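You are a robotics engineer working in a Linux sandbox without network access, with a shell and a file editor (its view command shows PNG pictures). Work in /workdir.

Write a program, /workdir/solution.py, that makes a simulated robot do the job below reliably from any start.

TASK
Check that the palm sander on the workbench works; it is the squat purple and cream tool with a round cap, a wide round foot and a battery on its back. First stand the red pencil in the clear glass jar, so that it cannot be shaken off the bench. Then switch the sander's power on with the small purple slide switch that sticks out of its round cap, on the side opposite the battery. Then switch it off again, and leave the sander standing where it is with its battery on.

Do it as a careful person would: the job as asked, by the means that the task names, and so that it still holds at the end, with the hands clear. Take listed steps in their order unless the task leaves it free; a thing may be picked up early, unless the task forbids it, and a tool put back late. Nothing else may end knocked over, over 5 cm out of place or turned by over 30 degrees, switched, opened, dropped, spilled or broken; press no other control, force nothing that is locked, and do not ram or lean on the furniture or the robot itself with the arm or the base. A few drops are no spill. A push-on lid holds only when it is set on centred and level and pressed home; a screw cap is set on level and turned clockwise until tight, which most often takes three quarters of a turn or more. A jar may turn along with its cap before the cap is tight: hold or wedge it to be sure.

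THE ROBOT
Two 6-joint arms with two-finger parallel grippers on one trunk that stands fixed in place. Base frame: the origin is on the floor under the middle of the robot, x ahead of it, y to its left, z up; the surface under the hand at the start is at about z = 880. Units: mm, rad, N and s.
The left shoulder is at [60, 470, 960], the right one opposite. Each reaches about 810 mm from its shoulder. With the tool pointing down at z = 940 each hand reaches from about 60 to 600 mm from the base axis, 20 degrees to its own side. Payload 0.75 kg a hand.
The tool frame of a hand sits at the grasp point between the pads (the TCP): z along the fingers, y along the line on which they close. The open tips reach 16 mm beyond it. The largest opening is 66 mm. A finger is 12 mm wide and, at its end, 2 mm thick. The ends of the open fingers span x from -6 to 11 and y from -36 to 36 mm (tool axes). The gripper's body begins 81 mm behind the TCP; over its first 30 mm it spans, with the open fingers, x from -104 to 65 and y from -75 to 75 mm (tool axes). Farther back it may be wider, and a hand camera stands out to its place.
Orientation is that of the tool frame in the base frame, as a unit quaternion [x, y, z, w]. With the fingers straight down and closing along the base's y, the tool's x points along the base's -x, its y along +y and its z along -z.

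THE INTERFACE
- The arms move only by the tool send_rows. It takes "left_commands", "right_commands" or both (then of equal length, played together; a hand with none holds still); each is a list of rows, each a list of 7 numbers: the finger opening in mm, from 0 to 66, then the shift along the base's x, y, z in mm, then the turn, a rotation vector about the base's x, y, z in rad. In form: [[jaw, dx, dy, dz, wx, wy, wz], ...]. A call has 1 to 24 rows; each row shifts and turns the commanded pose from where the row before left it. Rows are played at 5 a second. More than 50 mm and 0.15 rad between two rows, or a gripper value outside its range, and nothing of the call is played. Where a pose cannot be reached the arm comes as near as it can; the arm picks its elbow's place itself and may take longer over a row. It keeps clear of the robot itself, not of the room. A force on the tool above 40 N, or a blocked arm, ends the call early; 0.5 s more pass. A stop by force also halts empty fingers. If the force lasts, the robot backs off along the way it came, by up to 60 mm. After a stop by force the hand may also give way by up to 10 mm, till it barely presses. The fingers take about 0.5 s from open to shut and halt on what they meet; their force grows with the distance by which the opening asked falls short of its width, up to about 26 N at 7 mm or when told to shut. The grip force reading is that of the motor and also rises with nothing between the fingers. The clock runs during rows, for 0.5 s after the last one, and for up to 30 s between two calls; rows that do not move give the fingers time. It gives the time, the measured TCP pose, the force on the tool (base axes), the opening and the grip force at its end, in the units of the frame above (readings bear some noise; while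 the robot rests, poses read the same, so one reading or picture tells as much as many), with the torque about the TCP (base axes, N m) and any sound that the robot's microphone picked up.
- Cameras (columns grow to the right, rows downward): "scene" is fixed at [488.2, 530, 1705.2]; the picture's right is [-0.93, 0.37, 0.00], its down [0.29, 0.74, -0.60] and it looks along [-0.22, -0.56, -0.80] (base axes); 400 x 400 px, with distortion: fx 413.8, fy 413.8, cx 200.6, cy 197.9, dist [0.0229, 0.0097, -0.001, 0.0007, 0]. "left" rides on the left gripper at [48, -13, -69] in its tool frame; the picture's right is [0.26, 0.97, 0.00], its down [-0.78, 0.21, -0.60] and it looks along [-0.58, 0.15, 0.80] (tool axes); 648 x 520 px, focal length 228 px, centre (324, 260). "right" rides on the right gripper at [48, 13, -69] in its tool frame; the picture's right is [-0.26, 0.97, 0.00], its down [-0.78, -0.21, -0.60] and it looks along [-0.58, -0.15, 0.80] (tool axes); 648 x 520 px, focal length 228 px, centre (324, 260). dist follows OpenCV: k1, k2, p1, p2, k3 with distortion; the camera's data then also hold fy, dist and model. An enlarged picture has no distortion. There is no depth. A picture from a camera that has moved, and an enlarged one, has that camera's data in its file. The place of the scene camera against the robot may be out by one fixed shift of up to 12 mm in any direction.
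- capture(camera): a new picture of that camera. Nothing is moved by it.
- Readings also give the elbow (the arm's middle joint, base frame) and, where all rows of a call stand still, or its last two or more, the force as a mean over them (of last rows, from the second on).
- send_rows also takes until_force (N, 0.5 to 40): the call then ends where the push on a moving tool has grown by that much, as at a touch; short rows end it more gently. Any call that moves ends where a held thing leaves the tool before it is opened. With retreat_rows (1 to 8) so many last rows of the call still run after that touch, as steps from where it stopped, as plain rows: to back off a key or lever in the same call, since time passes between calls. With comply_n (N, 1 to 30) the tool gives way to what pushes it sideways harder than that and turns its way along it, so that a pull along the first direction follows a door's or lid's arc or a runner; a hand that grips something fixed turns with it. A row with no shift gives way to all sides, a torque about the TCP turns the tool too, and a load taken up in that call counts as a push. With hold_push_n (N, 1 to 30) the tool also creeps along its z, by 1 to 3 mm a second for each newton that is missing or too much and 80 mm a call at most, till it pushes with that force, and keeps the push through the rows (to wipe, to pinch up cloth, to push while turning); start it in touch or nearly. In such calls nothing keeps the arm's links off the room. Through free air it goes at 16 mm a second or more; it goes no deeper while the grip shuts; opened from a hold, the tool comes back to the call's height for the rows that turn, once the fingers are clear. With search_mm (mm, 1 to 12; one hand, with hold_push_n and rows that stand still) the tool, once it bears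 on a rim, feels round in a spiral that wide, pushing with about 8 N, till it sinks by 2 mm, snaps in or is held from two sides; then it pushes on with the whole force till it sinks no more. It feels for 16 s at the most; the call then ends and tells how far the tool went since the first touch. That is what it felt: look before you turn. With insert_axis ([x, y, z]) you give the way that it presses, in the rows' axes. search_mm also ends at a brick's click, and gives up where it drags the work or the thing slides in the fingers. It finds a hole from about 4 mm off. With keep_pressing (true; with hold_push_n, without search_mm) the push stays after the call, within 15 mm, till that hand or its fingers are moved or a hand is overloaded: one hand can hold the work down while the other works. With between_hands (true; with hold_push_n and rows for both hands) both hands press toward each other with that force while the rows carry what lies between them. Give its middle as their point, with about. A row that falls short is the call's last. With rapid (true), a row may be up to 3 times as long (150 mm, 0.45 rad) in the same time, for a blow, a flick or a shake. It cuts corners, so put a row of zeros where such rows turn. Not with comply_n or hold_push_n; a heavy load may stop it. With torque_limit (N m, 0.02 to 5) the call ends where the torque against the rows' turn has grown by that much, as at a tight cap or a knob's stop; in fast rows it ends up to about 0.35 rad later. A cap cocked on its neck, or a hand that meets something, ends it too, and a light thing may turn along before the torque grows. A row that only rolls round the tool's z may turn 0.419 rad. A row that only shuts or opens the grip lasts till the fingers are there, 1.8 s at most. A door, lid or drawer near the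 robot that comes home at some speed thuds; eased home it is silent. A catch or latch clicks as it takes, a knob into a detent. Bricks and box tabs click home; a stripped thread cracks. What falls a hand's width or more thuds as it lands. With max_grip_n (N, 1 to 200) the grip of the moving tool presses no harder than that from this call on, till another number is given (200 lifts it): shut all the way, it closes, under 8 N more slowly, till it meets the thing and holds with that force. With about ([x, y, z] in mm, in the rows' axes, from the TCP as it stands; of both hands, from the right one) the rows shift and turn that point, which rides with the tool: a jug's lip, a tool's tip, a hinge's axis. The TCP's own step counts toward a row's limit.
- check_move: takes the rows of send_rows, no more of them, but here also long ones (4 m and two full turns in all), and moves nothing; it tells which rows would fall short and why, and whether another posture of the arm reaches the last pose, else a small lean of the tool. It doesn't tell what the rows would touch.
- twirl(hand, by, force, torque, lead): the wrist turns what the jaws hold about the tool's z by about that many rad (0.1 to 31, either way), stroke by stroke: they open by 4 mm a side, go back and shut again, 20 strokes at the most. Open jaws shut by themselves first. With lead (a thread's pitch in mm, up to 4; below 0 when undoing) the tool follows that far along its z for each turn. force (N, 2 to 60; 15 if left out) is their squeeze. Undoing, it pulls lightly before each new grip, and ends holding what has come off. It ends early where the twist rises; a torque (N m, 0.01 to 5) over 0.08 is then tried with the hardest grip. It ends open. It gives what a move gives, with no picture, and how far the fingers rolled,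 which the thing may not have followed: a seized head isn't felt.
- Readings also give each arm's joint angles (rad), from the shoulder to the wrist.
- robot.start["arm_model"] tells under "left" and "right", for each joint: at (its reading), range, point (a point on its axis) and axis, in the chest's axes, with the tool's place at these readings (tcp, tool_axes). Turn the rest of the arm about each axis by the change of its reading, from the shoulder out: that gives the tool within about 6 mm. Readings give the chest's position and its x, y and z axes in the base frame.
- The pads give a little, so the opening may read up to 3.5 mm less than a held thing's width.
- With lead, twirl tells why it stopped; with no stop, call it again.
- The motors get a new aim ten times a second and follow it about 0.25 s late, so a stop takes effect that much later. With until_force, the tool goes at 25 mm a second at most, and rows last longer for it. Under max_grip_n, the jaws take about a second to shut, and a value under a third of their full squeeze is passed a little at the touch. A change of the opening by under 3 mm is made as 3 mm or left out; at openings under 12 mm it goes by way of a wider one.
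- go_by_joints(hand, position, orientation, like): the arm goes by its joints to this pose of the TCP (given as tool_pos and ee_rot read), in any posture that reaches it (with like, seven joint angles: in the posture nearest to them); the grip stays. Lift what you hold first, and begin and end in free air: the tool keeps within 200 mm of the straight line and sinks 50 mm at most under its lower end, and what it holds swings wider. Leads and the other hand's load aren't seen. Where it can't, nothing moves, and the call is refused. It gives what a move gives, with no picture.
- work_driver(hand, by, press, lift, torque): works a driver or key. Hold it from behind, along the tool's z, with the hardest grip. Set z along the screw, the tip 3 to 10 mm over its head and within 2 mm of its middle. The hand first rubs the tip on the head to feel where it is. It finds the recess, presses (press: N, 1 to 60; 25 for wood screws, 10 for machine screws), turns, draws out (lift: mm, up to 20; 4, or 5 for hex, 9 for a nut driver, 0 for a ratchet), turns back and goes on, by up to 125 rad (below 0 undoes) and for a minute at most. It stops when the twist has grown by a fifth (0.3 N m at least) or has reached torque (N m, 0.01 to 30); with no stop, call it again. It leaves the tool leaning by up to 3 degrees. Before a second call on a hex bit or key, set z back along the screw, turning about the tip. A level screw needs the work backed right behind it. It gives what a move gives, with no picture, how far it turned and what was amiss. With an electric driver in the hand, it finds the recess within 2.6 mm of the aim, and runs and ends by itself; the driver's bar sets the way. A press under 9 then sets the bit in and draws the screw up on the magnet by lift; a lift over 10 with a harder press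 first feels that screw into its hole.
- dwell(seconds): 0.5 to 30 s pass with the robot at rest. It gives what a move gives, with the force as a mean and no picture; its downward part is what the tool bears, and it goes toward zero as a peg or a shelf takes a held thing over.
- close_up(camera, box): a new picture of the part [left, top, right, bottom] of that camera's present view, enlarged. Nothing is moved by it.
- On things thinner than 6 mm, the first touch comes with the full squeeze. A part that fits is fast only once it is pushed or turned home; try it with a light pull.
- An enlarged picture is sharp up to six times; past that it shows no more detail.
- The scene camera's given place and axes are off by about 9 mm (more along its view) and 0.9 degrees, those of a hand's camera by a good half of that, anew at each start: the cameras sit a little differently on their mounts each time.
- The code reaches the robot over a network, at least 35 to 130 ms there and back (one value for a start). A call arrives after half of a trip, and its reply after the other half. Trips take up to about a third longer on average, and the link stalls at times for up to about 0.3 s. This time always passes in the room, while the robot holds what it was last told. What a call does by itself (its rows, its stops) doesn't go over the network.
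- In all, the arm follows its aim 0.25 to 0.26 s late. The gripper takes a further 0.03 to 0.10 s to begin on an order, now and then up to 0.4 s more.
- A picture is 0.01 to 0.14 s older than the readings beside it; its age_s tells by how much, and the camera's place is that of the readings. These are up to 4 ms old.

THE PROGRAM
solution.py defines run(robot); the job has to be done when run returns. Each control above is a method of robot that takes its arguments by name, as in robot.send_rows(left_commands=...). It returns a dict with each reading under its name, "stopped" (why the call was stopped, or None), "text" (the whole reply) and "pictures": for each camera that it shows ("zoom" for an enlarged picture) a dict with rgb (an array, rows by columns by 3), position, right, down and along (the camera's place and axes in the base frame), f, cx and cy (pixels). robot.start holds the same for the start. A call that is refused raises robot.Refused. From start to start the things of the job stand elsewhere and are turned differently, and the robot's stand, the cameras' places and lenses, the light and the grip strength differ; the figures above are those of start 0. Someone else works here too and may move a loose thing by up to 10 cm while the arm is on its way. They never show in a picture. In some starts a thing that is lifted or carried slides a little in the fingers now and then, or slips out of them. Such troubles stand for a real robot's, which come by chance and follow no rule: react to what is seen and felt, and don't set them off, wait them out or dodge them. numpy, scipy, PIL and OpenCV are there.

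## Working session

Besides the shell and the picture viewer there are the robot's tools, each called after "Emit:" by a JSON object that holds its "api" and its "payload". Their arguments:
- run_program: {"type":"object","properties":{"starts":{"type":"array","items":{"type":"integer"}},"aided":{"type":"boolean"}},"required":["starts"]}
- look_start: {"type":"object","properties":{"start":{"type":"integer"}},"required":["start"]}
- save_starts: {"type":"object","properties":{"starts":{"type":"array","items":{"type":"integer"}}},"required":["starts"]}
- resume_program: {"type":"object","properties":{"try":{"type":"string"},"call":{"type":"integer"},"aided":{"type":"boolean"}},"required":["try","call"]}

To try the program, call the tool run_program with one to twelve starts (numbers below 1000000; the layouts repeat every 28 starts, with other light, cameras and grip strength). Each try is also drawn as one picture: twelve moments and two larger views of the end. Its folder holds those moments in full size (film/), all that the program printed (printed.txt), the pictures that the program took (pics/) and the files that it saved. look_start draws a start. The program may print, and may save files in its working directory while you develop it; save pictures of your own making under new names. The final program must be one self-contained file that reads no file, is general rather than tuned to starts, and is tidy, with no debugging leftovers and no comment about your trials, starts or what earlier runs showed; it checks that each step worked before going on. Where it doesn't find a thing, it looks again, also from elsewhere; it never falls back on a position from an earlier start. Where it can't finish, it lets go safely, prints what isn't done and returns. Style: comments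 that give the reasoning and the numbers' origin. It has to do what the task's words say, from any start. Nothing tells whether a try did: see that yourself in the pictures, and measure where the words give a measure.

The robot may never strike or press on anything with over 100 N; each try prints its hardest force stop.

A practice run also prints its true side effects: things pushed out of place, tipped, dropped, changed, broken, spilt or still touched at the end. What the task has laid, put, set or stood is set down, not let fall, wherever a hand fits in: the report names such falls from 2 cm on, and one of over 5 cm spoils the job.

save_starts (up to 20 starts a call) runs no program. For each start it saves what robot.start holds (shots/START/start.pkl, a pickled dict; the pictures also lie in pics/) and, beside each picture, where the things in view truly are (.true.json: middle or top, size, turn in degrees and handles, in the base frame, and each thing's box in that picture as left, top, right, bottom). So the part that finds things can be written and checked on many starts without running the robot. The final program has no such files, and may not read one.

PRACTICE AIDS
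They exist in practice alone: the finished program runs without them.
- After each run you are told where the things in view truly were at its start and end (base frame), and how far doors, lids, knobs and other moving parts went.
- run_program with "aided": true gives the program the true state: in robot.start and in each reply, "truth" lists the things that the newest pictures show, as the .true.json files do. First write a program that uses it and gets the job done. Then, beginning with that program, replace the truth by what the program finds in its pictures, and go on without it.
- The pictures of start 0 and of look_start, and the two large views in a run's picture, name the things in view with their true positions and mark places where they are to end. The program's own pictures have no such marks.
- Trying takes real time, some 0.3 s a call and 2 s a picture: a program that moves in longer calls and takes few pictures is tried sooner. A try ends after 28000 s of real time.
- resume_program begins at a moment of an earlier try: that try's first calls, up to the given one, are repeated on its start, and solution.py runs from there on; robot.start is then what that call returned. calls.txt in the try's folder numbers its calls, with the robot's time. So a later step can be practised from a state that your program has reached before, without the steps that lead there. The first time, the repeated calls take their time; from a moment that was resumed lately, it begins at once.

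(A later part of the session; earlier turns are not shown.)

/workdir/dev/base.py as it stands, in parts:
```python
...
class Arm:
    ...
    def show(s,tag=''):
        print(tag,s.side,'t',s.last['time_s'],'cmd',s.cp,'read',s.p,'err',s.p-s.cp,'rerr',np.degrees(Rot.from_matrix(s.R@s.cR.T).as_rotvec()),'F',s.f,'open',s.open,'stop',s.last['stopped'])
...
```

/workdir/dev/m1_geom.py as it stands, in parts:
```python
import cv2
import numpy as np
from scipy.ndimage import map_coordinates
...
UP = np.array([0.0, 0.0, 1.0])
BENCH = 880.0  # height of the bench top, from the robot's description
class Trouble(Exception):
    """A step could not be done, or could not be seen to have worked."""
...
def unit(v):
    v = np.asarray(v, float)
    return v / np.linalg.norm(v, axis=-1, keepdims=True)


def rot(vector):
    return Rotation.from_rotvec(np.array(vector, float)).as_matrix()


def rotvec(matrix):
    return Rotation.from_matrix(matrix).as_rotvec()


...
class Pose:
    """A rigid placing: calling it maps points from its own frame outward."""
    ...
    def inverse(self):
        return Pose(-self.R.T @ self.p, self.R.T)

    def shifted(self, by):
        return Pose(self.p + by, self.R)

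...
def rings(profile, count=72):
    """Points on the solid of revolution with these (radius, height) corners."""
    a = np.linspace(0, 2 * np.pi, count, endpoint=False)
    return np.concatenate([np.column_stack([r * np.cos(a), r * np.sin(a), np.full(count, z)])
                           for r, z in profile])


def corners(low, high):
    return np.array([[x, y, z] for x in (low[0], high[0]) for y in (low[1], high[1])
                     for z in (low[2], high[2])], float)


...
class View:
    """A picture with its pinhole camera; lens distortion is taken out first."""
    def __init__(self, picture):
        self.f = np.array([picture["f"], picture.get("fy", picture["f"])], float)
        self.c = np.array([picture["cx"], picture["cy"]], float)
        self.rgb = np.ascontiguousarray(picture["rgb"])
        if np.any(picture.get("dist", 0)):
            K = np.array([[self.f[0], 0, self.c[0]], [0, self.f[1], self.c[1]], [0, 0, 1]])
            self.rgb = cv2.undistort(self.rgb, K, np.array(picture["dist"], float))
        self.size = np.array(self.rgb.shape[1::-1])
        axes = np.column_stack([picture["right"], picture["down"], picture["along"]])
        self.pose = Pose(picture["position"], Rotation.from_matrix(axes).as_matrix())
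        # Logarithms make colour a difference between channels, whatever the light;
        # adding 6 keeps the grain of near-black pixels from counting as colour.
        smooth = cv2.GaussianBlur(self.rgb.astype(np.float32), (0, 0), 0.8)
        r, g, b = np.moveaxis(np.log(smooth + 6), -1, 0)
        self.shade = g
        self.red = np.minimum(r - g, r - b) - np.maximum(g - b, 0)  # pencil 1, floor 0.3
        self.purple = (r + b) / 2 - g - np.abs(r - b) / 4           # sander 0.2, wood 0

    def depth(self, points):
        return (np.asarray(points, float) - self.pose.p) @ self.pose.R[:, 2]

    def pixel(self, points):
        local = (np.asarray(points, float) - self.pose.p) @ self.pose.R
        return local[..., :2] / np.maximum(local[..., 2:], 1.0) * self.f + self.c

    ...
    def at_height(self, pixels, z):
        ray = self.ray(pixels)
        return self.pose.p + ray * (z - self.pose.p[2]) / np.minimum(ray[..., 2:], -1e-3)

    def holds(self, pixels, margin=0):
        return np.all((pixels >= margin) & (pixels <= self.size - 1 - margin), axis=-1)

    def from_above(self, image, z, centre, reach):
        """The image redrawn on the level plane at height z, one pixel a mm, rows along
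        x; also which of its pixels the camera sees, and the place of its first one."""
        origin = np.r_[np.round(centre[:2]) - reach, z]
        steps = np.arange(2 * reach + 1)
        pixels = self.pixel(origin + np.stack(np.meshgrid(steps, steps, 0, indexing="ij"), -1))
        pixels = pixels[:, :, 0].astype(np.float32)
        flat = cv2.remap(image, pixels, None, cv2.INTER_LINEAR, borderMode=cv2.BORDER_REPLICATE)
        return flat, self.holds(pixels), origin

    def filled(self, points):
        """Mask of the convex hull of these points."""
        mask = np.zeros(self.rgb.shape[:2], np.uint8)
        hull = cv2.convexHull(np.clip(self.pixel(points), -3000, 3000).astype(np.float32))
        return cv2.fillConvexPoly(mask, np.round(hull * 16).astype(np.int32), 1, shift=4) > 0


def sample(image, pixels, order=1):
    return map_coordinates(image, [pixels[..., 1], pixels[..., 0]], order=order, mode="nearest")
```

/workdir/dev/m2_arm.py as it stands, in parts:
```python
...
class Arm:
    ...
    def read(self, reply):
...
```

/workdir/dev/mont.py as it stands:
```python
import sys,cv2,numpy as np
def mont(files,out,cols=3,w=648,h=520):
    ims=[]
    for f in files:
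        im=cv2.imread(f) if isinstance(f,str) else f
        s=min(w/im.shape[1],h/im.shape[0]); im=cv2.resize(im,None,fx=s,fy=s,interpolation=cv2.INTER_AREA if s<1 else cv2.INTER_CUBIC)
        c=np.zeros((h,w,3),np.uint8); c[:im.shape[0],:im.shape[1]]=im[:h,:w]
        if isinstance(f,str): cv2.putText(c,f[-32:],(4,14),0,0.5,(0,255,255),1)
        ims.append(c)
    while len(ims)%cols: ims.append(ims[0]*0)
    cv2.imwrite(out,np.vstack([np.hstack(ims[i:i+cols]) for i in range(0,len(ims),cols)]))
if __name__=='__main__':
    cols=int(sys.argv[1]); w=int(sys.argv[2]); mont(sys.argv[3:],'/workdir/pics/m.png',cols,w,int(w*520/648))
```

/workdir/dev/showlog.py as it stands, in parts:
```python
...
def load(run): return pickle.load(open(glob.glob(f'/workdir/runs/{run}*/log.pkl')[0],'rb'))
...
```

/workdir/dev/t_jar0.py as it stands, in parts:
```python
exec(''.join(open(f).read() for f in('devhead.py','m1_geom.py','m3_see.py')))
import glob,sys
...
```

View /workdir/pics/m.png

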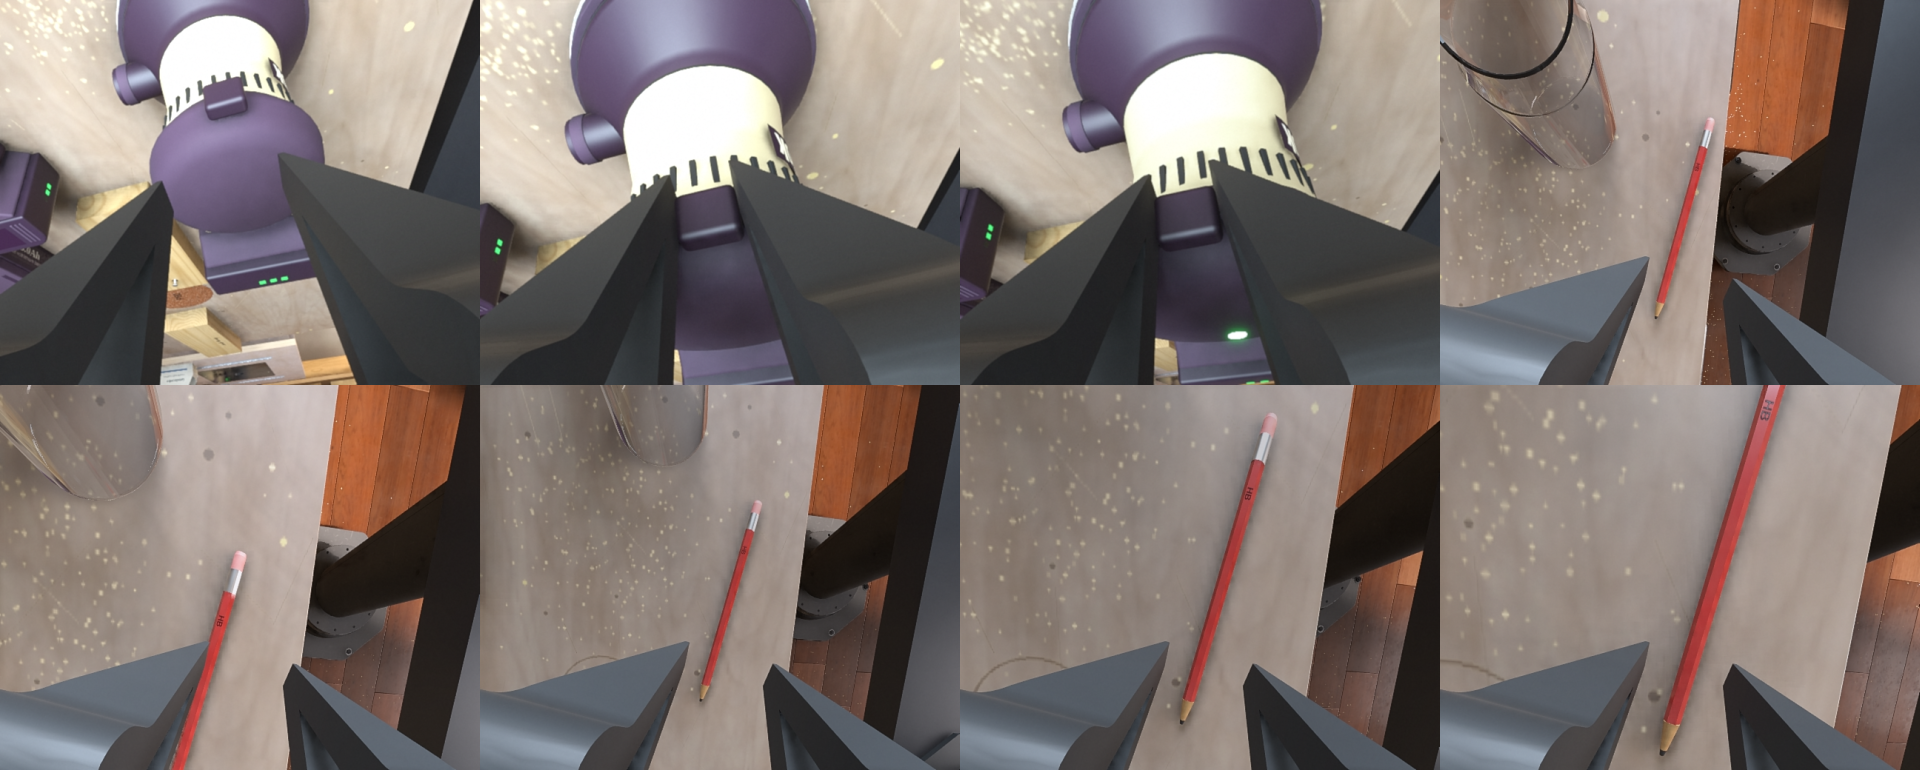

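```bash
cd /workdir/dev; df -h /workdir | tail -1; mkdir -p old; cp m*_*.py old/
cat > devhead.py <<'E'
import pickle, time, traceback, os  # DEV
LOG = []  # DEV
DEBUG = {}  # DEV
NOTES = []  # DEV
def note(*a):  # DEV
    with np.printoptions(precision=1, suppress=True, linewidth=250):  # DEV
        NOTES.append(' '.join('%.2f' % x if isinstance(x, float) else str(x) for x in a))  # DEV
E
python3 - <<'E'
s=open('m1_geom.py').read()
s=s.replace("import cv2\n","import itertools\n\nimport cv2\n")
s=s.replace('''        self.purple = (r + b) / 2 - g - np.abs(r - b) / 4           # sander 0.2, wood 0
''','''        self.purple = (r + b) / 2 - g - np.abs(r - b) / 4           # sander 0.2, wood 0
        self.hidden = np.zeros(g.shape, np.uint8)                   # by the hand's own fingers
''')
s=s.replace('''    def holds(self, pixels, margin=0):
        return np.all((pixels >= margin) & (pixels <= self.size - 1 - margin), axis=-1)
''','''    def grain(self, point):
        """The size of a pixel at this point, in mm."""
        return self.depth(point) / self.f[0]

    def shows(self, pixels, margin=0):
        within = np.all((pixels >= margin) & (pixels <= self.size - 1 - margin), axis=-1)
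        return within & (sample(self.hidden, pixels, order=0) == 0)
''')
s=s.replace("return flat, self.holds(pixels), origin","return flat * self.shows(pixels), origin")
s=s.replace('''along
        x; also which of its pixels the camera sees, and the place of its first one."""''','''along
        x and 0 where the camera sees nothing; also the place of its first pixel."""''')
open('m1_geom.py','w').write(s)
E
cat > m3_see.py <<'E'


# ---------------------------------------------------------------- shapes
# Sizes in mm. They belong to the things themselves and come from outlines fitted
# to close pictures.

PENCIL_LENGTH, PENCIL_RADIUS = 172.0, 4.0
PAINT_LENGTH = 134.0  # the red part; point and eraser take about the same from each end
JAR_RADIUS, JAR_HEIGHT, JAR_FLOOR = 36.0, 108.0, 7.0
RIM_RADIUS = 30.5  # to the middle of the glass at the mouth

TIP = np.array([3.0, 0.0, 16.0])  # between the ends of the fingers, in the tool frame
# Sections of a finger: tool z, from x, to x, and from y, to y beyond half the opening.
FINGER = np.array([[16, -2, 8, 0, 1.6], [-20, -14.5, 15.1, 3.3, 17.7],
                   [-48, -25, 26, 6, 25], [-74, -18, 20, 8, 27]])

# The sander's frame: origin under the middle of the foot, x toward the switch, z up.
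# Its convex parts, each with whether it is purple (else cream).
CAP = rings([(35.8, 105.9), (41.8, 115), (42.3, 122), (40.4, 130), (36.6, 134.6),
             (20, 139.7), (0, 142)])
BATTERY = np.concatenate([corners((-61, -35.2, 38), (-88, 35.2, 148)),
                          corners((-97, -35.2, 38), (-88, 35.2, 144.5)),
                          corners((-100.4, -35.2, 38), (-88, 35.2, 136)),
                          corners((-52, -28, 44), (-88, 28, 128))])
SANDER = [(rings([(61.5, 1.6), (61.5, 9), (59.2, 14.1), (35.6, 45.8), (36.1, 47.3)]), True),
          (rings([(9.6, 38), (9.6, 65)], 24)[:, [0, 2, 1]] + 33 * UP, True),  # dust port
          (rings([(36.1, 47.3), (34.1, 63.5)]), False),
          (rings([(34.1, 63.5), (35.5, 105.9)]), False),
          (corners((-52, -28, 44), (-28, 28, 124)), False),                   # battery's seat
          (CAP, True), (BATTERY, True)]
# The switch is 16 mm wide, spans z = 114 to 128 and stands out to x = 49.
SWITCH_Y = {False: -4.4, True: 4.6}  # its middle when off and when on


def finger_points(opening, side, depths):
    """The four corners of a finger's section at each of these tool z."""
    x0, x1, y0, y1 = (np.interp(-np.asarray(depths), -FINGER[:, 0], c) for c in FINGER.T[1:])
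    return np.concatenate([np.column_stack([x, side * (opening / 2 + y), depths])
                           for x in (x0, x1) for y in (y0, y1)])


# ---------------------------------------------------------------- fitting outlines


def paint(view, pose, parts):
    """Which part shows in each pixel (0 for none, else its place in the list that is
    returned too, counted from 1). Parts are drawn from the farthest to the nearest."""
    far = [-np.linalg.norm(pose(points.mean(0)) - view.pose.p) for points, _ in parts]
    parts = [parts[i] for i in np.argsort(far)]
    labels = np.zeros(view.shade.shape, np.uint8)
    for label, (points, _) in enumerate(parts, 1):
        labels[view.filled(pose(points))] = label
    return labels, parts


def square_to(directions):
    return unit(directions)[..., ::-1] * [1, -1]


def outline(view, pose, parts):
    """Model points on the visible borders of the marked parts, with the picture
    direction that leads out of the marked colour there."""
    labels, parts = paint(view, pose, parts)
    marks = np.array([False] + [marked for _, marked in parts])
    found, normals = [], []
    for label, (points, marked) in enumerate(parts, 1):
        pixels = view.pixel(pose(points))
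        hull = cv2.convexHull(pixels.astype(np.float32), returnPoints=False)[:, 0]
        hull = np.r_[hull, hull[0]]
        sides = np.diff(pixels[hull], axis=0)
        run = np.r_[0, np.cumsum(np.linalg.norm(sides, axis=1))]
        stops = np.linspace(0, run[-1], int(np.clip(run[-1] / 4, 20, 400)), endpoint=False)
        dense = np.column_stack([np.interp(stops, run, c) for c in points[hull].T])
        at = view.pixel(pose(dense))
        normal = square_to(sides[np.searchsorted(run, stops, "right") - 1])
        inner, outer = (sample(labels, at + d * normal, order=0) for d in (-3, 3))
        keep = view.shows(at, 6) & (inner == label) & (outer < label) & (marks[outer] != marked)
        found.append(dense[keep])
        normals.append(normal[keep] * (1 if marked else -1))
    return np.concatenate(found), np.concatenate(normals)


def strongest(steps, signal, weight, reach, least):
    """For each row the step at which the signal peaks, near ones preferred; nan where
    it stays under `least`. A parabola through the neighbours places it finely."""
    merit = signal * weight * np.exp(-0.5 * (steps / reach) ** 2)
    rows, best = np.arange(len(signal)), np.clip(merit.argmax(1), 1, len(steps) - 2)
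    a, b, c = (signal[rows, best + k] for k in (-1, 0, 1))
    fine = np.clip(0.5 * (a - c) / np.minimum(a - 2 * b + c, -1e-6), -1, 1)
    return np.where(merit.max(1) > least, steps[best] + fine * (steps[1] - steps[0]), np.nan)


def trace_edges(view, mark, pose, points, normals, reach):
    """How far (pixels) along each normal the marked, darker colour really ends."""
    steps = np.arange(-reach - 4, reach + 4.1, 0.5)
    line = view.pixel(pose(points))[:, None] + steps[:, None] * normals[:, None]
    light, marked = sample(np.exp(view.shade), line), sample(mark, line)
    rise, leaves = light[:, 9:-7] - light[:, 7:-9], marked[:, :-16] * (1 - marked[:, 16:])
    return view, points, normals, strongest(steps[8:-8], rise, leaves, reach, 4)  # above the grain


def fit_pose(trace, start, doubt, reaches):
    """Move a pose until a model's outline lies on what the pictures show.

    trace(pose, reach) gives for each picture: its view, model points on the outline,
    their normals in the picture, and how far along these the outline is seen.
    doubt is how far the start may be out in shift (mm) and turn (rad).
    Returns the pose and the share of the outline that the pictures confirm."""
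    def placed(x):
        return Pose(start.p + x[:3], rot(x[3:]) @ start.R)

    def misses(x):
        pose = placed(x)
        return np.concatenate([np.sum((view.pixel(pose(points)) - pixels) * normals, axis=1)
                               for view, points, pixels, normals in seen])

    x = np.zeros(6)
    for reach in reaches:
        seen, total = [], 0
        for view, points, normals, offsets in trace(placed(x), reach):
            pixels = view.pixel(placed(x)(points)) + offsets[:, None] * normals
            ok, total = np.isfinite(offsets), total + len(points)
            seen.append((view, points[ok], pixels[ok], normals[ok]))
        scale = max(reach / 5, 0.5)
        x = least_squares(lambda x: np.r_[misses(x), scale * x / doubt], x, loss="cauchy",
                          f_scale=scale, x_scale=[1, 1, 1, 0.01, 0.01, 0.01], max_nfev=15).x
    # A model that is mostly out of view is not confirmed by the little that shows.
    return placed(x), np.sum(np.abs(misses(x)) < 1.3) / max(total, 60)


def ramp(values, low, high):
    return np.clip((values - low) / (high - low), 0, 1)


def summits(score, least, count):
    """Places of the highest local maxima."""
    places = np.argwhere((score == cv2.dilate(score, np.ones((15, 15)))) & (score > least))
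    return places[np.argsort(-score[tuple(places.T)])][:count]


def levelling(view, thing):
    """A camera is read up to 6 degrees wrong. This is the move that mends that, by
    turning it until a thing stands upright and lifting it until that is on the bench."""
    turn = rot(np.cross(thing.R[:, 2], UP))
    mend = Pose(view.pose.p - turn @ view.pose.p, turn)
    return mend.shifted((BENCH - mend(thing.p)[2]) * UP)


# ---------------------------------------------------------------- the fingers


def fit_fingers(sights):
    """Where the fingers truly lie in the tool frame that the camera's data assume, or
    None. sights: (view in the tool frame, opening); the fingers must stand out dark."""
    def trace(pose, reach):
        for view, opening in sights:
            parts = [(finger_points(opening, side, [16, -20]) - TIP, True) for side in (1, -1)]
            points, normals = outline(view, pose, parts)
            near = points[:, 2] > -26  # the straight, tapered ends
            bench = np.percentile(view.shade, 75)
            dark = 1 - ramp(view.shade, bench - 0.45, bench - 0.25)
            yield trace_edges(view, dark, pose, points[near], normals[near], reach)

    doubt = np.array([3, 3, 3, 0.005, 0.005, 0.005])  # of a hand camera's mount
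    pose, share = fit_pose(trace, Pose(TIP), doubt, (60, 40, 20, 8, 4, 2))
    DEBUG['fingers'] = (round(share, 2), pose.p - TIP, np.degrees(rotvec(pose.R)))  # DEV
    return pose @ Pose(-TIP) if share > 0.55 else None


# ---------------------------------------------------------------- the sander


def fit_sander(view, start, reaches=(20, 14, 10, 6, 4, 3)):
    """The sander's pose near `start`, or None if the picture does not bear it out."""
    purple = ramp(view.purple, 0.0, 0.06)

    def trace(pose, reach):
        yield trace_edges(view, purple, pose, *outline(view, pose, SANDER), reach)

    pose, share = fit_pose(trace, start, np.array([20, 20, 10, 0.05, 0.05, 0.1]), reaches)
    DEBUG['share'] = round(share, 2)  # DEV
    upright = pose.R[2, 2] > np.cos(0.17) and abs(pose.p[2] - BENCH) < 45
    return pose if share > 0.5 and upright else None


def find_sander(view, centre):
    """Try each purple patch as large as the cap for it, with the battery on every side
    in turn. Other purple tools do not have this outline."""
    purple = ramp(view.purple, 0.0, 0.06)
    flat, origin = view.from_above(purple, BENCH + 122, centre, 330)
    radius = 3 * np.hypot(*np.mgrid[-18:19, -18:19])
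    core, band = radius < 38, (radius > 46) & (radius < 54)
    caps = cv2.filter2D(flat[::3, ::3], -1, core / core.sum() - 0.6 * band / band.sum())
    guesses = []
    for place in summits(caps, 0.3, 6):
        for angle in np.radians(np.arange(0, 360, 15)):
            pose = Pose(np.r_[origin[:2] + 3 * place, BENCH], rot(angle * UP))
            labels, parts = paint(view, pose, SANDER)
            marked = np.array([False] + [marked for _, marked in parts])[labels]
            inside = marked & (view.hidden == 0)
            around = (cv2.dilate(labels, np.ones((15, 15))) > 0) & ~marked & (view.hidden == 0)
            if inside.any() and around.any():
                guesses.append((purple[inside].mean() - purple[around].mean(), pose))
    guesses.sort(key=lambda guess: -guess[0])
    DEBUG['guess'] = [round(float(g[0]), 2) for g in guesses[:1] + [g for g in guesses if np.linalg.norm(g[1].p - guesses[0][1].p) > 50][:1]]  # DEV
    fits = (fit_sander(view, pose) for contrast, pose in guesses[:3] if contrast > 0.4)
    return next((pose for pose in fits if pose is not None), None)


def lamp_lit(view, sander):
    """Whether the green power lamp in the middle of the cap is alight. Only the cap's
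    crown counts, as the battery shows green too."""
    crown = sander(rings([(16, 140)]))
    if not view.shows(view.pixel(sander(rings([(5, 141)])))).all():
        raise Trouble("the sander's lamp is out of sight")
    r, g, b = np.moveaxis(view.rgb.astype(int), -1, 0)
    glow = (g - np.maximum(r, b) > 25) & view.filled(crown)
    DEBUG['glow'] = glow.sum() * view.grain(crown[0]) ** 2  # DEV
    return glow.sum() * view.grain(crown[0]) ** 2 > 1.0  # mm^2


# ---------------------------------------------------------------- the jar


def fit_jar(view, rim):
    """The jar's pose with its rim near this place, and the share of the rim confirmed."""
    ring, grain = rings([(RIM_RADIUS, 0)], 90), view.grain(rim)
    side = int(2 * max(2.5 / grain, 2))  # half pixels from the dark line to clear of it

    def trace(pose, reach):
        pixels = view.pixel(pose(ring))
        normals = square_to(np.roll(pixels, -1, 0) - np.roll(pixels, 1, 0))
        keep = view.shows(pixels)
        steps = np.arange(-int(2 * reach) - side, int(2 * reach) + side + 1) / 2
        shade = sample(view.shade, pixels[keep, None] + steps[:, None] * normals[keep, None])
        dark = np.minimum(shade[:, :-2 * side], shade[:, 2 * side:]) - shade[:, side:-side]
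        yield view, ring[keep], normals[keep], strongest(steps[side:-side], dark, 1, reach, 0.1)

    reaches = np.maximum(np.array([6, 4, 2.5, 2]) / grain, 2)
    pose, share = fit_pose(trace, Pose(rim), np.array([15, 15, 15, 0.05, 0.05, 0.01]), reaches)
    return pose @ Pose(-JAR_HEIGHT * UP), share


def find_jar(view, centre, reach):
    """The pose of the middle of the jar's underside, or None. Of clear glass only the
    rim shows well, as a thin dark ring; its size tells it from stains on the bench."""
    width = 2 * int(max(3 / view.grain(centre + JAR_HEIGHT * UP), 2)) + 1
    lines = ramp(cv2.morphologyEx(view.shade, cv2.MORPH_BLACKHAT, np.ones((width, width))), 0.08, 0.4)
    flat, origin = view.from_above(lines, BENCH + JAR_HEIGHT, centre, reach + 45)
    off = np.abs(np.hypot(*np.mgrid[-42:43, -42:43]) - RIM_RADIUS)
    ring, beside = off < 2, (off > 6) & (off < 10)
    score = cv2.filter2D(cv2.dilate(flat, np.ones((3, 3))), -1, ring / ring.sum() - beside / beside.sum())
    fits = [fit_jar(view, origin + np.r_[place, 0]) for place in summits(score, 0.1, 4)]
    DEBUG['jar'] = [(round(s, 2), round(p.p[2] - BENCH)) for p, s in fits]  # DEV
    fits = [(share, pose) for pose, share in fits if share > 0.55 and abs(pose.p[2] - BENCH) < 35]
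    return max(fits, key=lambda fit: fit[0])[1] if fits else None


# ---------------------------------------------------------------- the pencil


def red_streaks(view):
    """Straight red streaks in the picture, largest first, each as its two end pixels
    and its width. Pieces in one line are joined, as glints and the jar's rim cut it."""
    _, labels, stats, _ = cv2.connectedComponentsWithStats((view.red > 0.5).astype(np.uint8))
    large = np.flatnonzero(stats[1:, cv2.CC_STAT_AREA] >= 12) + 1
    pixels = np.argwhere(np.isin(labels, large))[:, ::-1]
    owner = labels[pixels[:, 1], pixels[:, 0]]
    streaks = []
    for label in large[np.argsort(-stats[large, cv2.CC_STAT_AREA])][:8]:
        members = owner == label
        if members.sum() < 12:
            continue
        for _ in range(3):
            middle = pixels[members].mean(0)
            _, spread, axes = np.linalg.svd(pixels[members] - middle, full_matrices=False)
            width = spread[1] * np.sqrt(12 / members.sum()) + 1  # of an evenly filled strip
            run, aside = axes @ (pixels - middle).T
            past = np.abs(run - np.clip(run, run[members].min(), run[members].max()))
            members = members | ((np.abs(aside) < width) & (past < 6 * width))
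        owner[members] = 0
        if spread[0] > 3 * spread[1]:
            ends = middle + np.outer([run[members].min(), run[members].max()], axes[0])
            streaks.append((ends, width))
    return streaks


def find_lying_pencil(view, bench):
    """The two ends of the pencil on the bench, or None. Its length is known, so it is
    enough that one end of its paint is in plain sight."""
    for pixels, width in red_streaks(view):
        ends = view.at_height(pixels, BENCH + PENCIL_RADIUS)
        length, along = np.linalg.norm(ends[1] - ends[0]), unit(ends[1] - ends[0])
        if not (45 < length < 165 and 4 < width * view.grain(ends.mean(0)) < 16):
            continue
        beyond = ends + np.outer([-4, 4], along)
        plain = view.shows(view.pixel(beyond)) & ~bench.hides(view.pose.p, beyond)
        DEBUG['pencil'] = (round(length), plain)  # DEV
        if plain.sum() == 1 or (plain.all() and length > 105):
            middles = ends + np.outer([1, -1], along) * PAINT_LENGTH / 2
            return middles[plain].mean(0) + np.outer([-1, 1], along) * PENCIL_LENGTH / 2
    return None
E
cat > t_see.py <<'E'
exec(''.join(open(f).read() for f in('devhead.py','m1_geom.py','m3_see.py')))
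import glob,sys
from mont import mont
np.set_printoptions(precision=1,suppress=True,linewidth=200,legacy='1.25')
ims=[]
def hide(v,r,side):
    P=Pose(r[side+'_tool_pos'],Rotation.from_quat(r[side+'_ee_rot']).as_matrix())
    m=sum(v.filled(P(finger_points(r[side+'_opening'],s,FINGER[:,0]))) for s in(1,-1))>0
    k=2*int(.04*v.f[0])+1; v.hidden=cv2.dilate(m.astype(np.uint8),np.ones((k,k))); return P
for d in sorted(glob.glob('/workdir/runs/'+sys.argv[1])):
    L=pickle.load(open(d+'/log.pkl','rb')); S=[]
    for tag,side,pic,r,T in L:
        if tag=='calib':
            v=View(pic); P=Pose(r[side+'_tool_pos'],Rotation.from_quat(r[side+'_ee_rot']).as_matrix()); v.pose=P.inverse()@v.pose; S.append((v,r[side+'_opening']))
    if S: fit_fingers(S); print(d[-8:],'calib',DEBUG['fingers'])
    for tag,side,pic,r,T in L:
        if tag in('hover70','hover20'):
            v=View(pic); P=Pose(r[side+'_tool_pos'],Rotation.from_quat(r[side+'_ee_rot']).as_matrix()); v.pose=P.inverse()@v.pose; fit_fingers([(v,r[side+'_opening'])]); print('       ',tag,DEBUG['fingers'])
        if tag in sys.argv[2].split(','):
            v=View(pic); hide(v,r,side); t=time.time(); c=np.array([400,160,880.]); DEBUG.clear()
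            ts=np.array(T['palm sander']['centre'][:2]+[880])-[2,0,0]; tj=np.array(T['glass brush jar']['centre'][:2]+[880])
            S=find_sander(v,c) if tag=='survey' else None; t1=time.time()-t
            if S: M=levelling(v,S); v.pose=M@v.pose; S=M@S
            J=find_jar(v,c,280) if tag=='survey' else find_jar(v,tj,120); t2=time.time()-t-t1
            print('   ',tag,'S',S and (S.p-ts,np.degrees(rotvec(S.R@rot([0,0,np.pi/2])))[2].round()),'J',None if J is None else (J.p-tj,np.degrees(rotvec(J.R)),(levelling(v,J)@J).p-tj),DEBUG,'%.1f %.1f'%(t1,t2))
E
python3 t_see.py '010*' survey,back,check
```

```text
/dev/vda        252G  2.0G   80G   3% /
start100 calib (0.3, array([  6.5,  -1.2, -11.3]), array([ 4. , -0.4, 10.6]))
    survey S (array([ 1.9, -1.5,  0. ]), -1.0) J (array([1.4, 0.6, 5.1]), array([0.2, 0.5, 0. ]), array([ 4.4, -0.5,  0. ])) {'guess': [0.85, 0.34], 'share': 0.69, 'jar': [(0.92, 5), (0.38, 37), (0.28, 3), (0.31, -13)]} 0.2 0.1
        hover70 (0.71, array([  3.2,   4.2, -16.5]), array([-1.2,  5.8, 15.4]))
        hover70 (0.95, array([-3.6,  3.1,  0.1]), array([-0.3, -0.3,  0.5]))
        hover20 (1.0, array([-3.4,  3.5,  0.2]), array([-0.3, -0.3,  0.6]))
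    back S None J (array([ 5.8, 33.1,  9. ]), array([ 6.1, -2.5, -0. ]), array([-6.7,  2.1,  0. ])) {'jar': [(0.62, 9), (0.23, 15), (0.37, 23), (0.1, 12)]} 0.0 0.1
    check S None J (array([-2.3, 21.5, -7.4]), array([3.3, 0.7, 0. ]), array([2.2, 0.1, 0. ])) {'jar': [(0.93, -7), (0.48, 15), (0.2, 0), (0.28, 15)]} 0.0 0.1
start101 calib (0.78, array([-0.7, -1.6,  7.9]), array([0.1, 0.4, 0.7]))
    survey S (array([-0.2,  1. ,  0. ]), -2.0) J (array([2.6, 6. , 6.3]), array([1.4, 0.9, 0. ]), array([ 9. , -3.6,  0. ])) {'guess': [0.61, 0.42], 'share': 0.85, 'jar': [(0.99, 6), (0.2, 26), (0.21, 80), (0.26, -4)]} 0.3 0.1
        hover70 (1.0, array([-0.5, -3.3,  7.5]), array([-0.3,  0.4,  0.5]))
        hover20 (1.0, array([-0.7, -3.4,  7.8]), array([-0.3,  0.4,  0.6]))
    back S None J None {'jar': [(0.44, 58), (0.41, 1), (0.53, -19), (0.32, -9)]} 0.0 0.1
    check S None J (array([22.9, 32.4, -5.3]), array([ 5.3, -1.9, -0. ]), array([10.7, -2.1,  0. ])) {'jar': [(0.94, -5), (0.22, 1), (0.34, 8), (0.05, -6)]} 0.0 0.1
start102 calib (0.42, array([-7.6,  6.4,  8.4]), array([-0.4,  0.1, -0.1]))
    survey S (array([ 6.7, -3.7,  0. ]), 2.0) J (array([-4.5, -6.6,  1.3]), array([-2. , -1.1,  0. ]), array([-11.7,   7. ,   0. ])) {'guess': [0.58, 0.39], 'share': 0.74, 'jar': [(1.0, 1), (0.41, 40), (0.3, 3), (0.18, 6)]} 0.2 0.1
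        hover70 (0.94, array([-6. ,  6. ,  8.7]), array([-0.1,  0. ,  0.2]))
        hover20 (1.0, array([-6. ,  6. ,  9.1]), array([-0.1, -0. ,  0.2]))
    back S None J (array([ 0.2, -7.5,  1.3]), array([ 0.3,  1.6, -0. ]), array([ 8.7, -9.2,  0. ])) {'jar': [(0.74, 1), (0.26, -11), (0.07, 0), (0.03, 0)]} 0.0 0.1
    check S None J (array([-6.5,  0.5, -5.4]), array([ 2.4, -2. , -0. ]), array([-20.2, -15.5,   0. ])) {'jar': [(0.96, -5), (0.27, 0), (0.11, 9), (0.11, 7)]} 0.0 0.1
start103 calib (0.63, array([ 6.6,  3.7, -4.2]), array([-0.5,  0.4, -0.3]))
    survey S (array([ 5.5, -2.8,  0. ]), 1.0) J (array([ 4.1, -9.1, -2.7]), array([-1.7,  0. , -0. ]), array([4.1, 2.3, 0. ])) {'guess': [0.78, 0.35], 'share': 0.68, 'jar': [(0.72, -3), (0.39, 50), (0.2, 13), (0.37, 85)]} 0.3 0.1
        hover70 (1.0, array([ 8.3,  1.6, -3.3]), array([-0.1,  0.4,  0. ]))
        hover20 (0.84, array([ 8.2,  1.9, -2.9]), array([-0.2,  0.4,  0. ]))
    back S None J (array([-3. , -7.3, 14. ]), array([-3.7,  0.3, -0. ]), array([-1.2, 12. ,  0. ])) {'jar': [(0.76, 14), (0.3, 51), (0.19, 0), (0.2, 1)]} 0.0 0.1
    check S None J (array([-11. ,  -9.9,   4.3]), array([-0.6,  2.9,  0. ]), array([ 8.1, -5.7,  0. ])) {'jar': [(1.0, 4), (0.07, 1), (0.05, 7), (0.13, 5)]} 0.0 0.1
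start104 calib (0.72, array([ 5.6, -2.6, -1.1]), array([-0.3, -0.2,  0.3]))
    survey S (array([-10.5,   1.2,   0. ]), -5.0) J (array([12.3, -0.9,  4.3]), array([-0.7, -0. , -0. ]), array([12.3,  3.6,  0. ])) {'guess': [0.59, 0.4], 'share': 0.63, 'jar': [(1.0, 4), (0.32, 2), (0.2, 10), (0.23, -17)]} 0.3 0.1
        hover70 (0.75, array([3. , 1.2, 9. ]), array([-0.2, -1.2,  2.1]))
        hover20 (0.91, array([ 6.5, -1.4, -0.5]), array([ 0.3, -0.4,  0.6]))
        hover70 (0.72, array([2.5, 1.9, 9.8]), array([-0.8, -1.4,  1.8]))
        hover20 (0.62, array([-5.8,  7.9, 33.2]), array([ 1.1, -2.2,  5.8]))
        hover70 (0.72, array([ 2.1,  2.1, 11.5]), array([ 0. , -1.4,  2.5]))
        hover20 (0.6, array([-0.8,  4.4, 19.8]), array([-0. , -1.9,  3.6]))
    back S None J (array([  1.7, -12.3,  20.2]), array([-4. , -2.1,  0. ]), array([-8.9,  7.9,  0. ])) {'jar': [(0.71, 20), (0.72, 20), (0.27, 1), (0.37, 16)]} 0.0 0.1
    check S None J (array([-14.5, -14.5,   3.3]), array([-2.2,  2.4, -0. ]), array([1.2, 0.1, 0. ])) {'jar': [(0.96, 3), (0.2, 36), (0.08, -13), (0.06, 1)]} 0.0 0.1
start105 calib (0.48, array([-3.3, -4.6,  5.9]), array([-0.1, -0. , -0.2]))
    survey S (array([-7.2, -6.6,  0. ]), -3.0) J (array([  6.5, -11.6,   2.3]), array([-0.7,  0.2,  0. ]), array([ 7.8, -6.7,  0. ])) {'guess': [0.73, 0.35], 'share': 0.68, 'jar': [(0.65, 2), (0.36, 45), (0.27, 21), (0.36, 80)]} 0.2 0.1
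        hover70 (0.56, array([-23.5,   6. ,  53.8]), array([-0. , -0.1,  0. ]))
        hover20 (0.58, array([-8. , -1.3, 17.9]), array([ 0. , -0.8,  1.2]))
        hover70 (0.77, array([-2.4, -4.2,  6.5]), array([0.9, 0. , 0.4]))
        hover20 (0.88, array([-2.6, -4.3,  6.1]), array([ 0.7, -0. ,  0.4]))
    back S None J (array([-5.5,  1.7, -3.2]), array([ 1.4, -0.9, -0. ]), array([-10.2,  -6.1,   0. ])) {'jar': [(0.73, -3), (0.3, 0), (0.18, 5), (0.11, 11)]} 0.0 0.1
    check S None J (array([-4.1,  9.6, -3.6]), array([ 0.1, -0.5, -0. ]), array([-7.6,  8.9,  0. ])) {'jar': [(0.92, -4), (0.18, 8), (0.0, 0), (0.32, 26)]} 0.0 0.1
start106 calib (0.16, array([-9.1,  3. , -2.5]), array([ -0.1, -16.7,  -1.1]))
    survey S (array([-2. ,  3.1,  0. ]), 1.0) J (array([-7.3,  6.2,  4.5]), array([ 0.4,  0.1, -0. ]), array([-6.6,  3.3,  0. ])) {'guess': [0.71, 0.31], 'share': 0.79, 'jar': [(0.96, 5), (0.48, 34), (0.6, 18), (0.13, -12)]} 0.2 0.1
        hover70 (1.0, array([-6.5,  5.7, -1.3]), array([0.1, 0. , 0.2]))
        hover20 (1.0, array([-7.1,  5.9, -1.6]), array([ 0.2, -0. ,  0.1]))
    back S None J (array([ 0.4, -3.8, 11.8]), array([-1.2,  1. ,  0. ]), array([5.5, 2.5, 0. ])) {'jar': [(0.62, 12), (0.33, 27), (0.11, 4), (0.21, 8)]} 0.0 0.1
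    check S None J (array([-15. ,  -4.1,   2.9]), array([-2.1,  1.9,  0. ]), array([-3.1,  9.1,  0. ])) {'jar': [(0.96, 3), (0.12, 2), (0.1, -6), (0.16, -1)]} 0.0 0.1
start107 calib (0.77, array([ 2.7, -5.3, -0.1]), array([0.1, 0.3, 0.3]))
    survey S (array([-6.7, -2.7,  0. ]), -2.0) J (array([ 0.9, -3.6,  2.1]), array([-0.8,  0.2,  0. ]), array([2.1, 2. , 0. ])) {'guess': [0.58, 0.28], 'share': 0.68, 'jar': [(1.0, 2), (0.34, 50), (0.11, 3), (0.19, 20)]} 0.2 0.1
        hover70 (1.0, array([ 1.3, -5.3, -0. ]), array([0. , 0.3, 0.3]))
        hover20 (1.0, array([ 1. , -5.3, -0.2]), array([0. , 0.2, 0.2]))
    back S None J (array([ 3.2, 11.4, -2.8]), array([ 1.7, -1.7, -0. ]), array([-5.9,  2.4,  0. ])) {'jar': [(0.77, -3), (0.48, 19), (0.07, 3), (0.33, 3)]} 0.0 0.1
    check S None J (array([12.3,  6.5,  7.1]), array([ 1.2, -1.3, -0. ]), array([ 3.7, -1.1,  0. ])) {'jar': [(0.99, 7), (0.16, 32), (0.12, 7), (0.11, 164)]} 0.0 0.1
```

```bash
cd /workdir/dev; python3 - <<'E'
import pickle,cv2,numpy as np,glob
from mont import mont
ims=[]
for s,tags in ((100,['calib']),(102,['calib']),(106,['calib']),(104,['hover70','hover20']),(105,['hover70','hover20'])):
    n=0
    for e in pickle.load(open(f'/workdir/runs/010_start{s}/log.pkl','rb')):
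        if e[0] in tags and n<(4 if s==104 else 2): ims.append(e[2]['rgb'][...,::-1].copy()); n+=1
mont(ims,'../pics/m.png',4,420,337)
E
```

```text
(no output)
```

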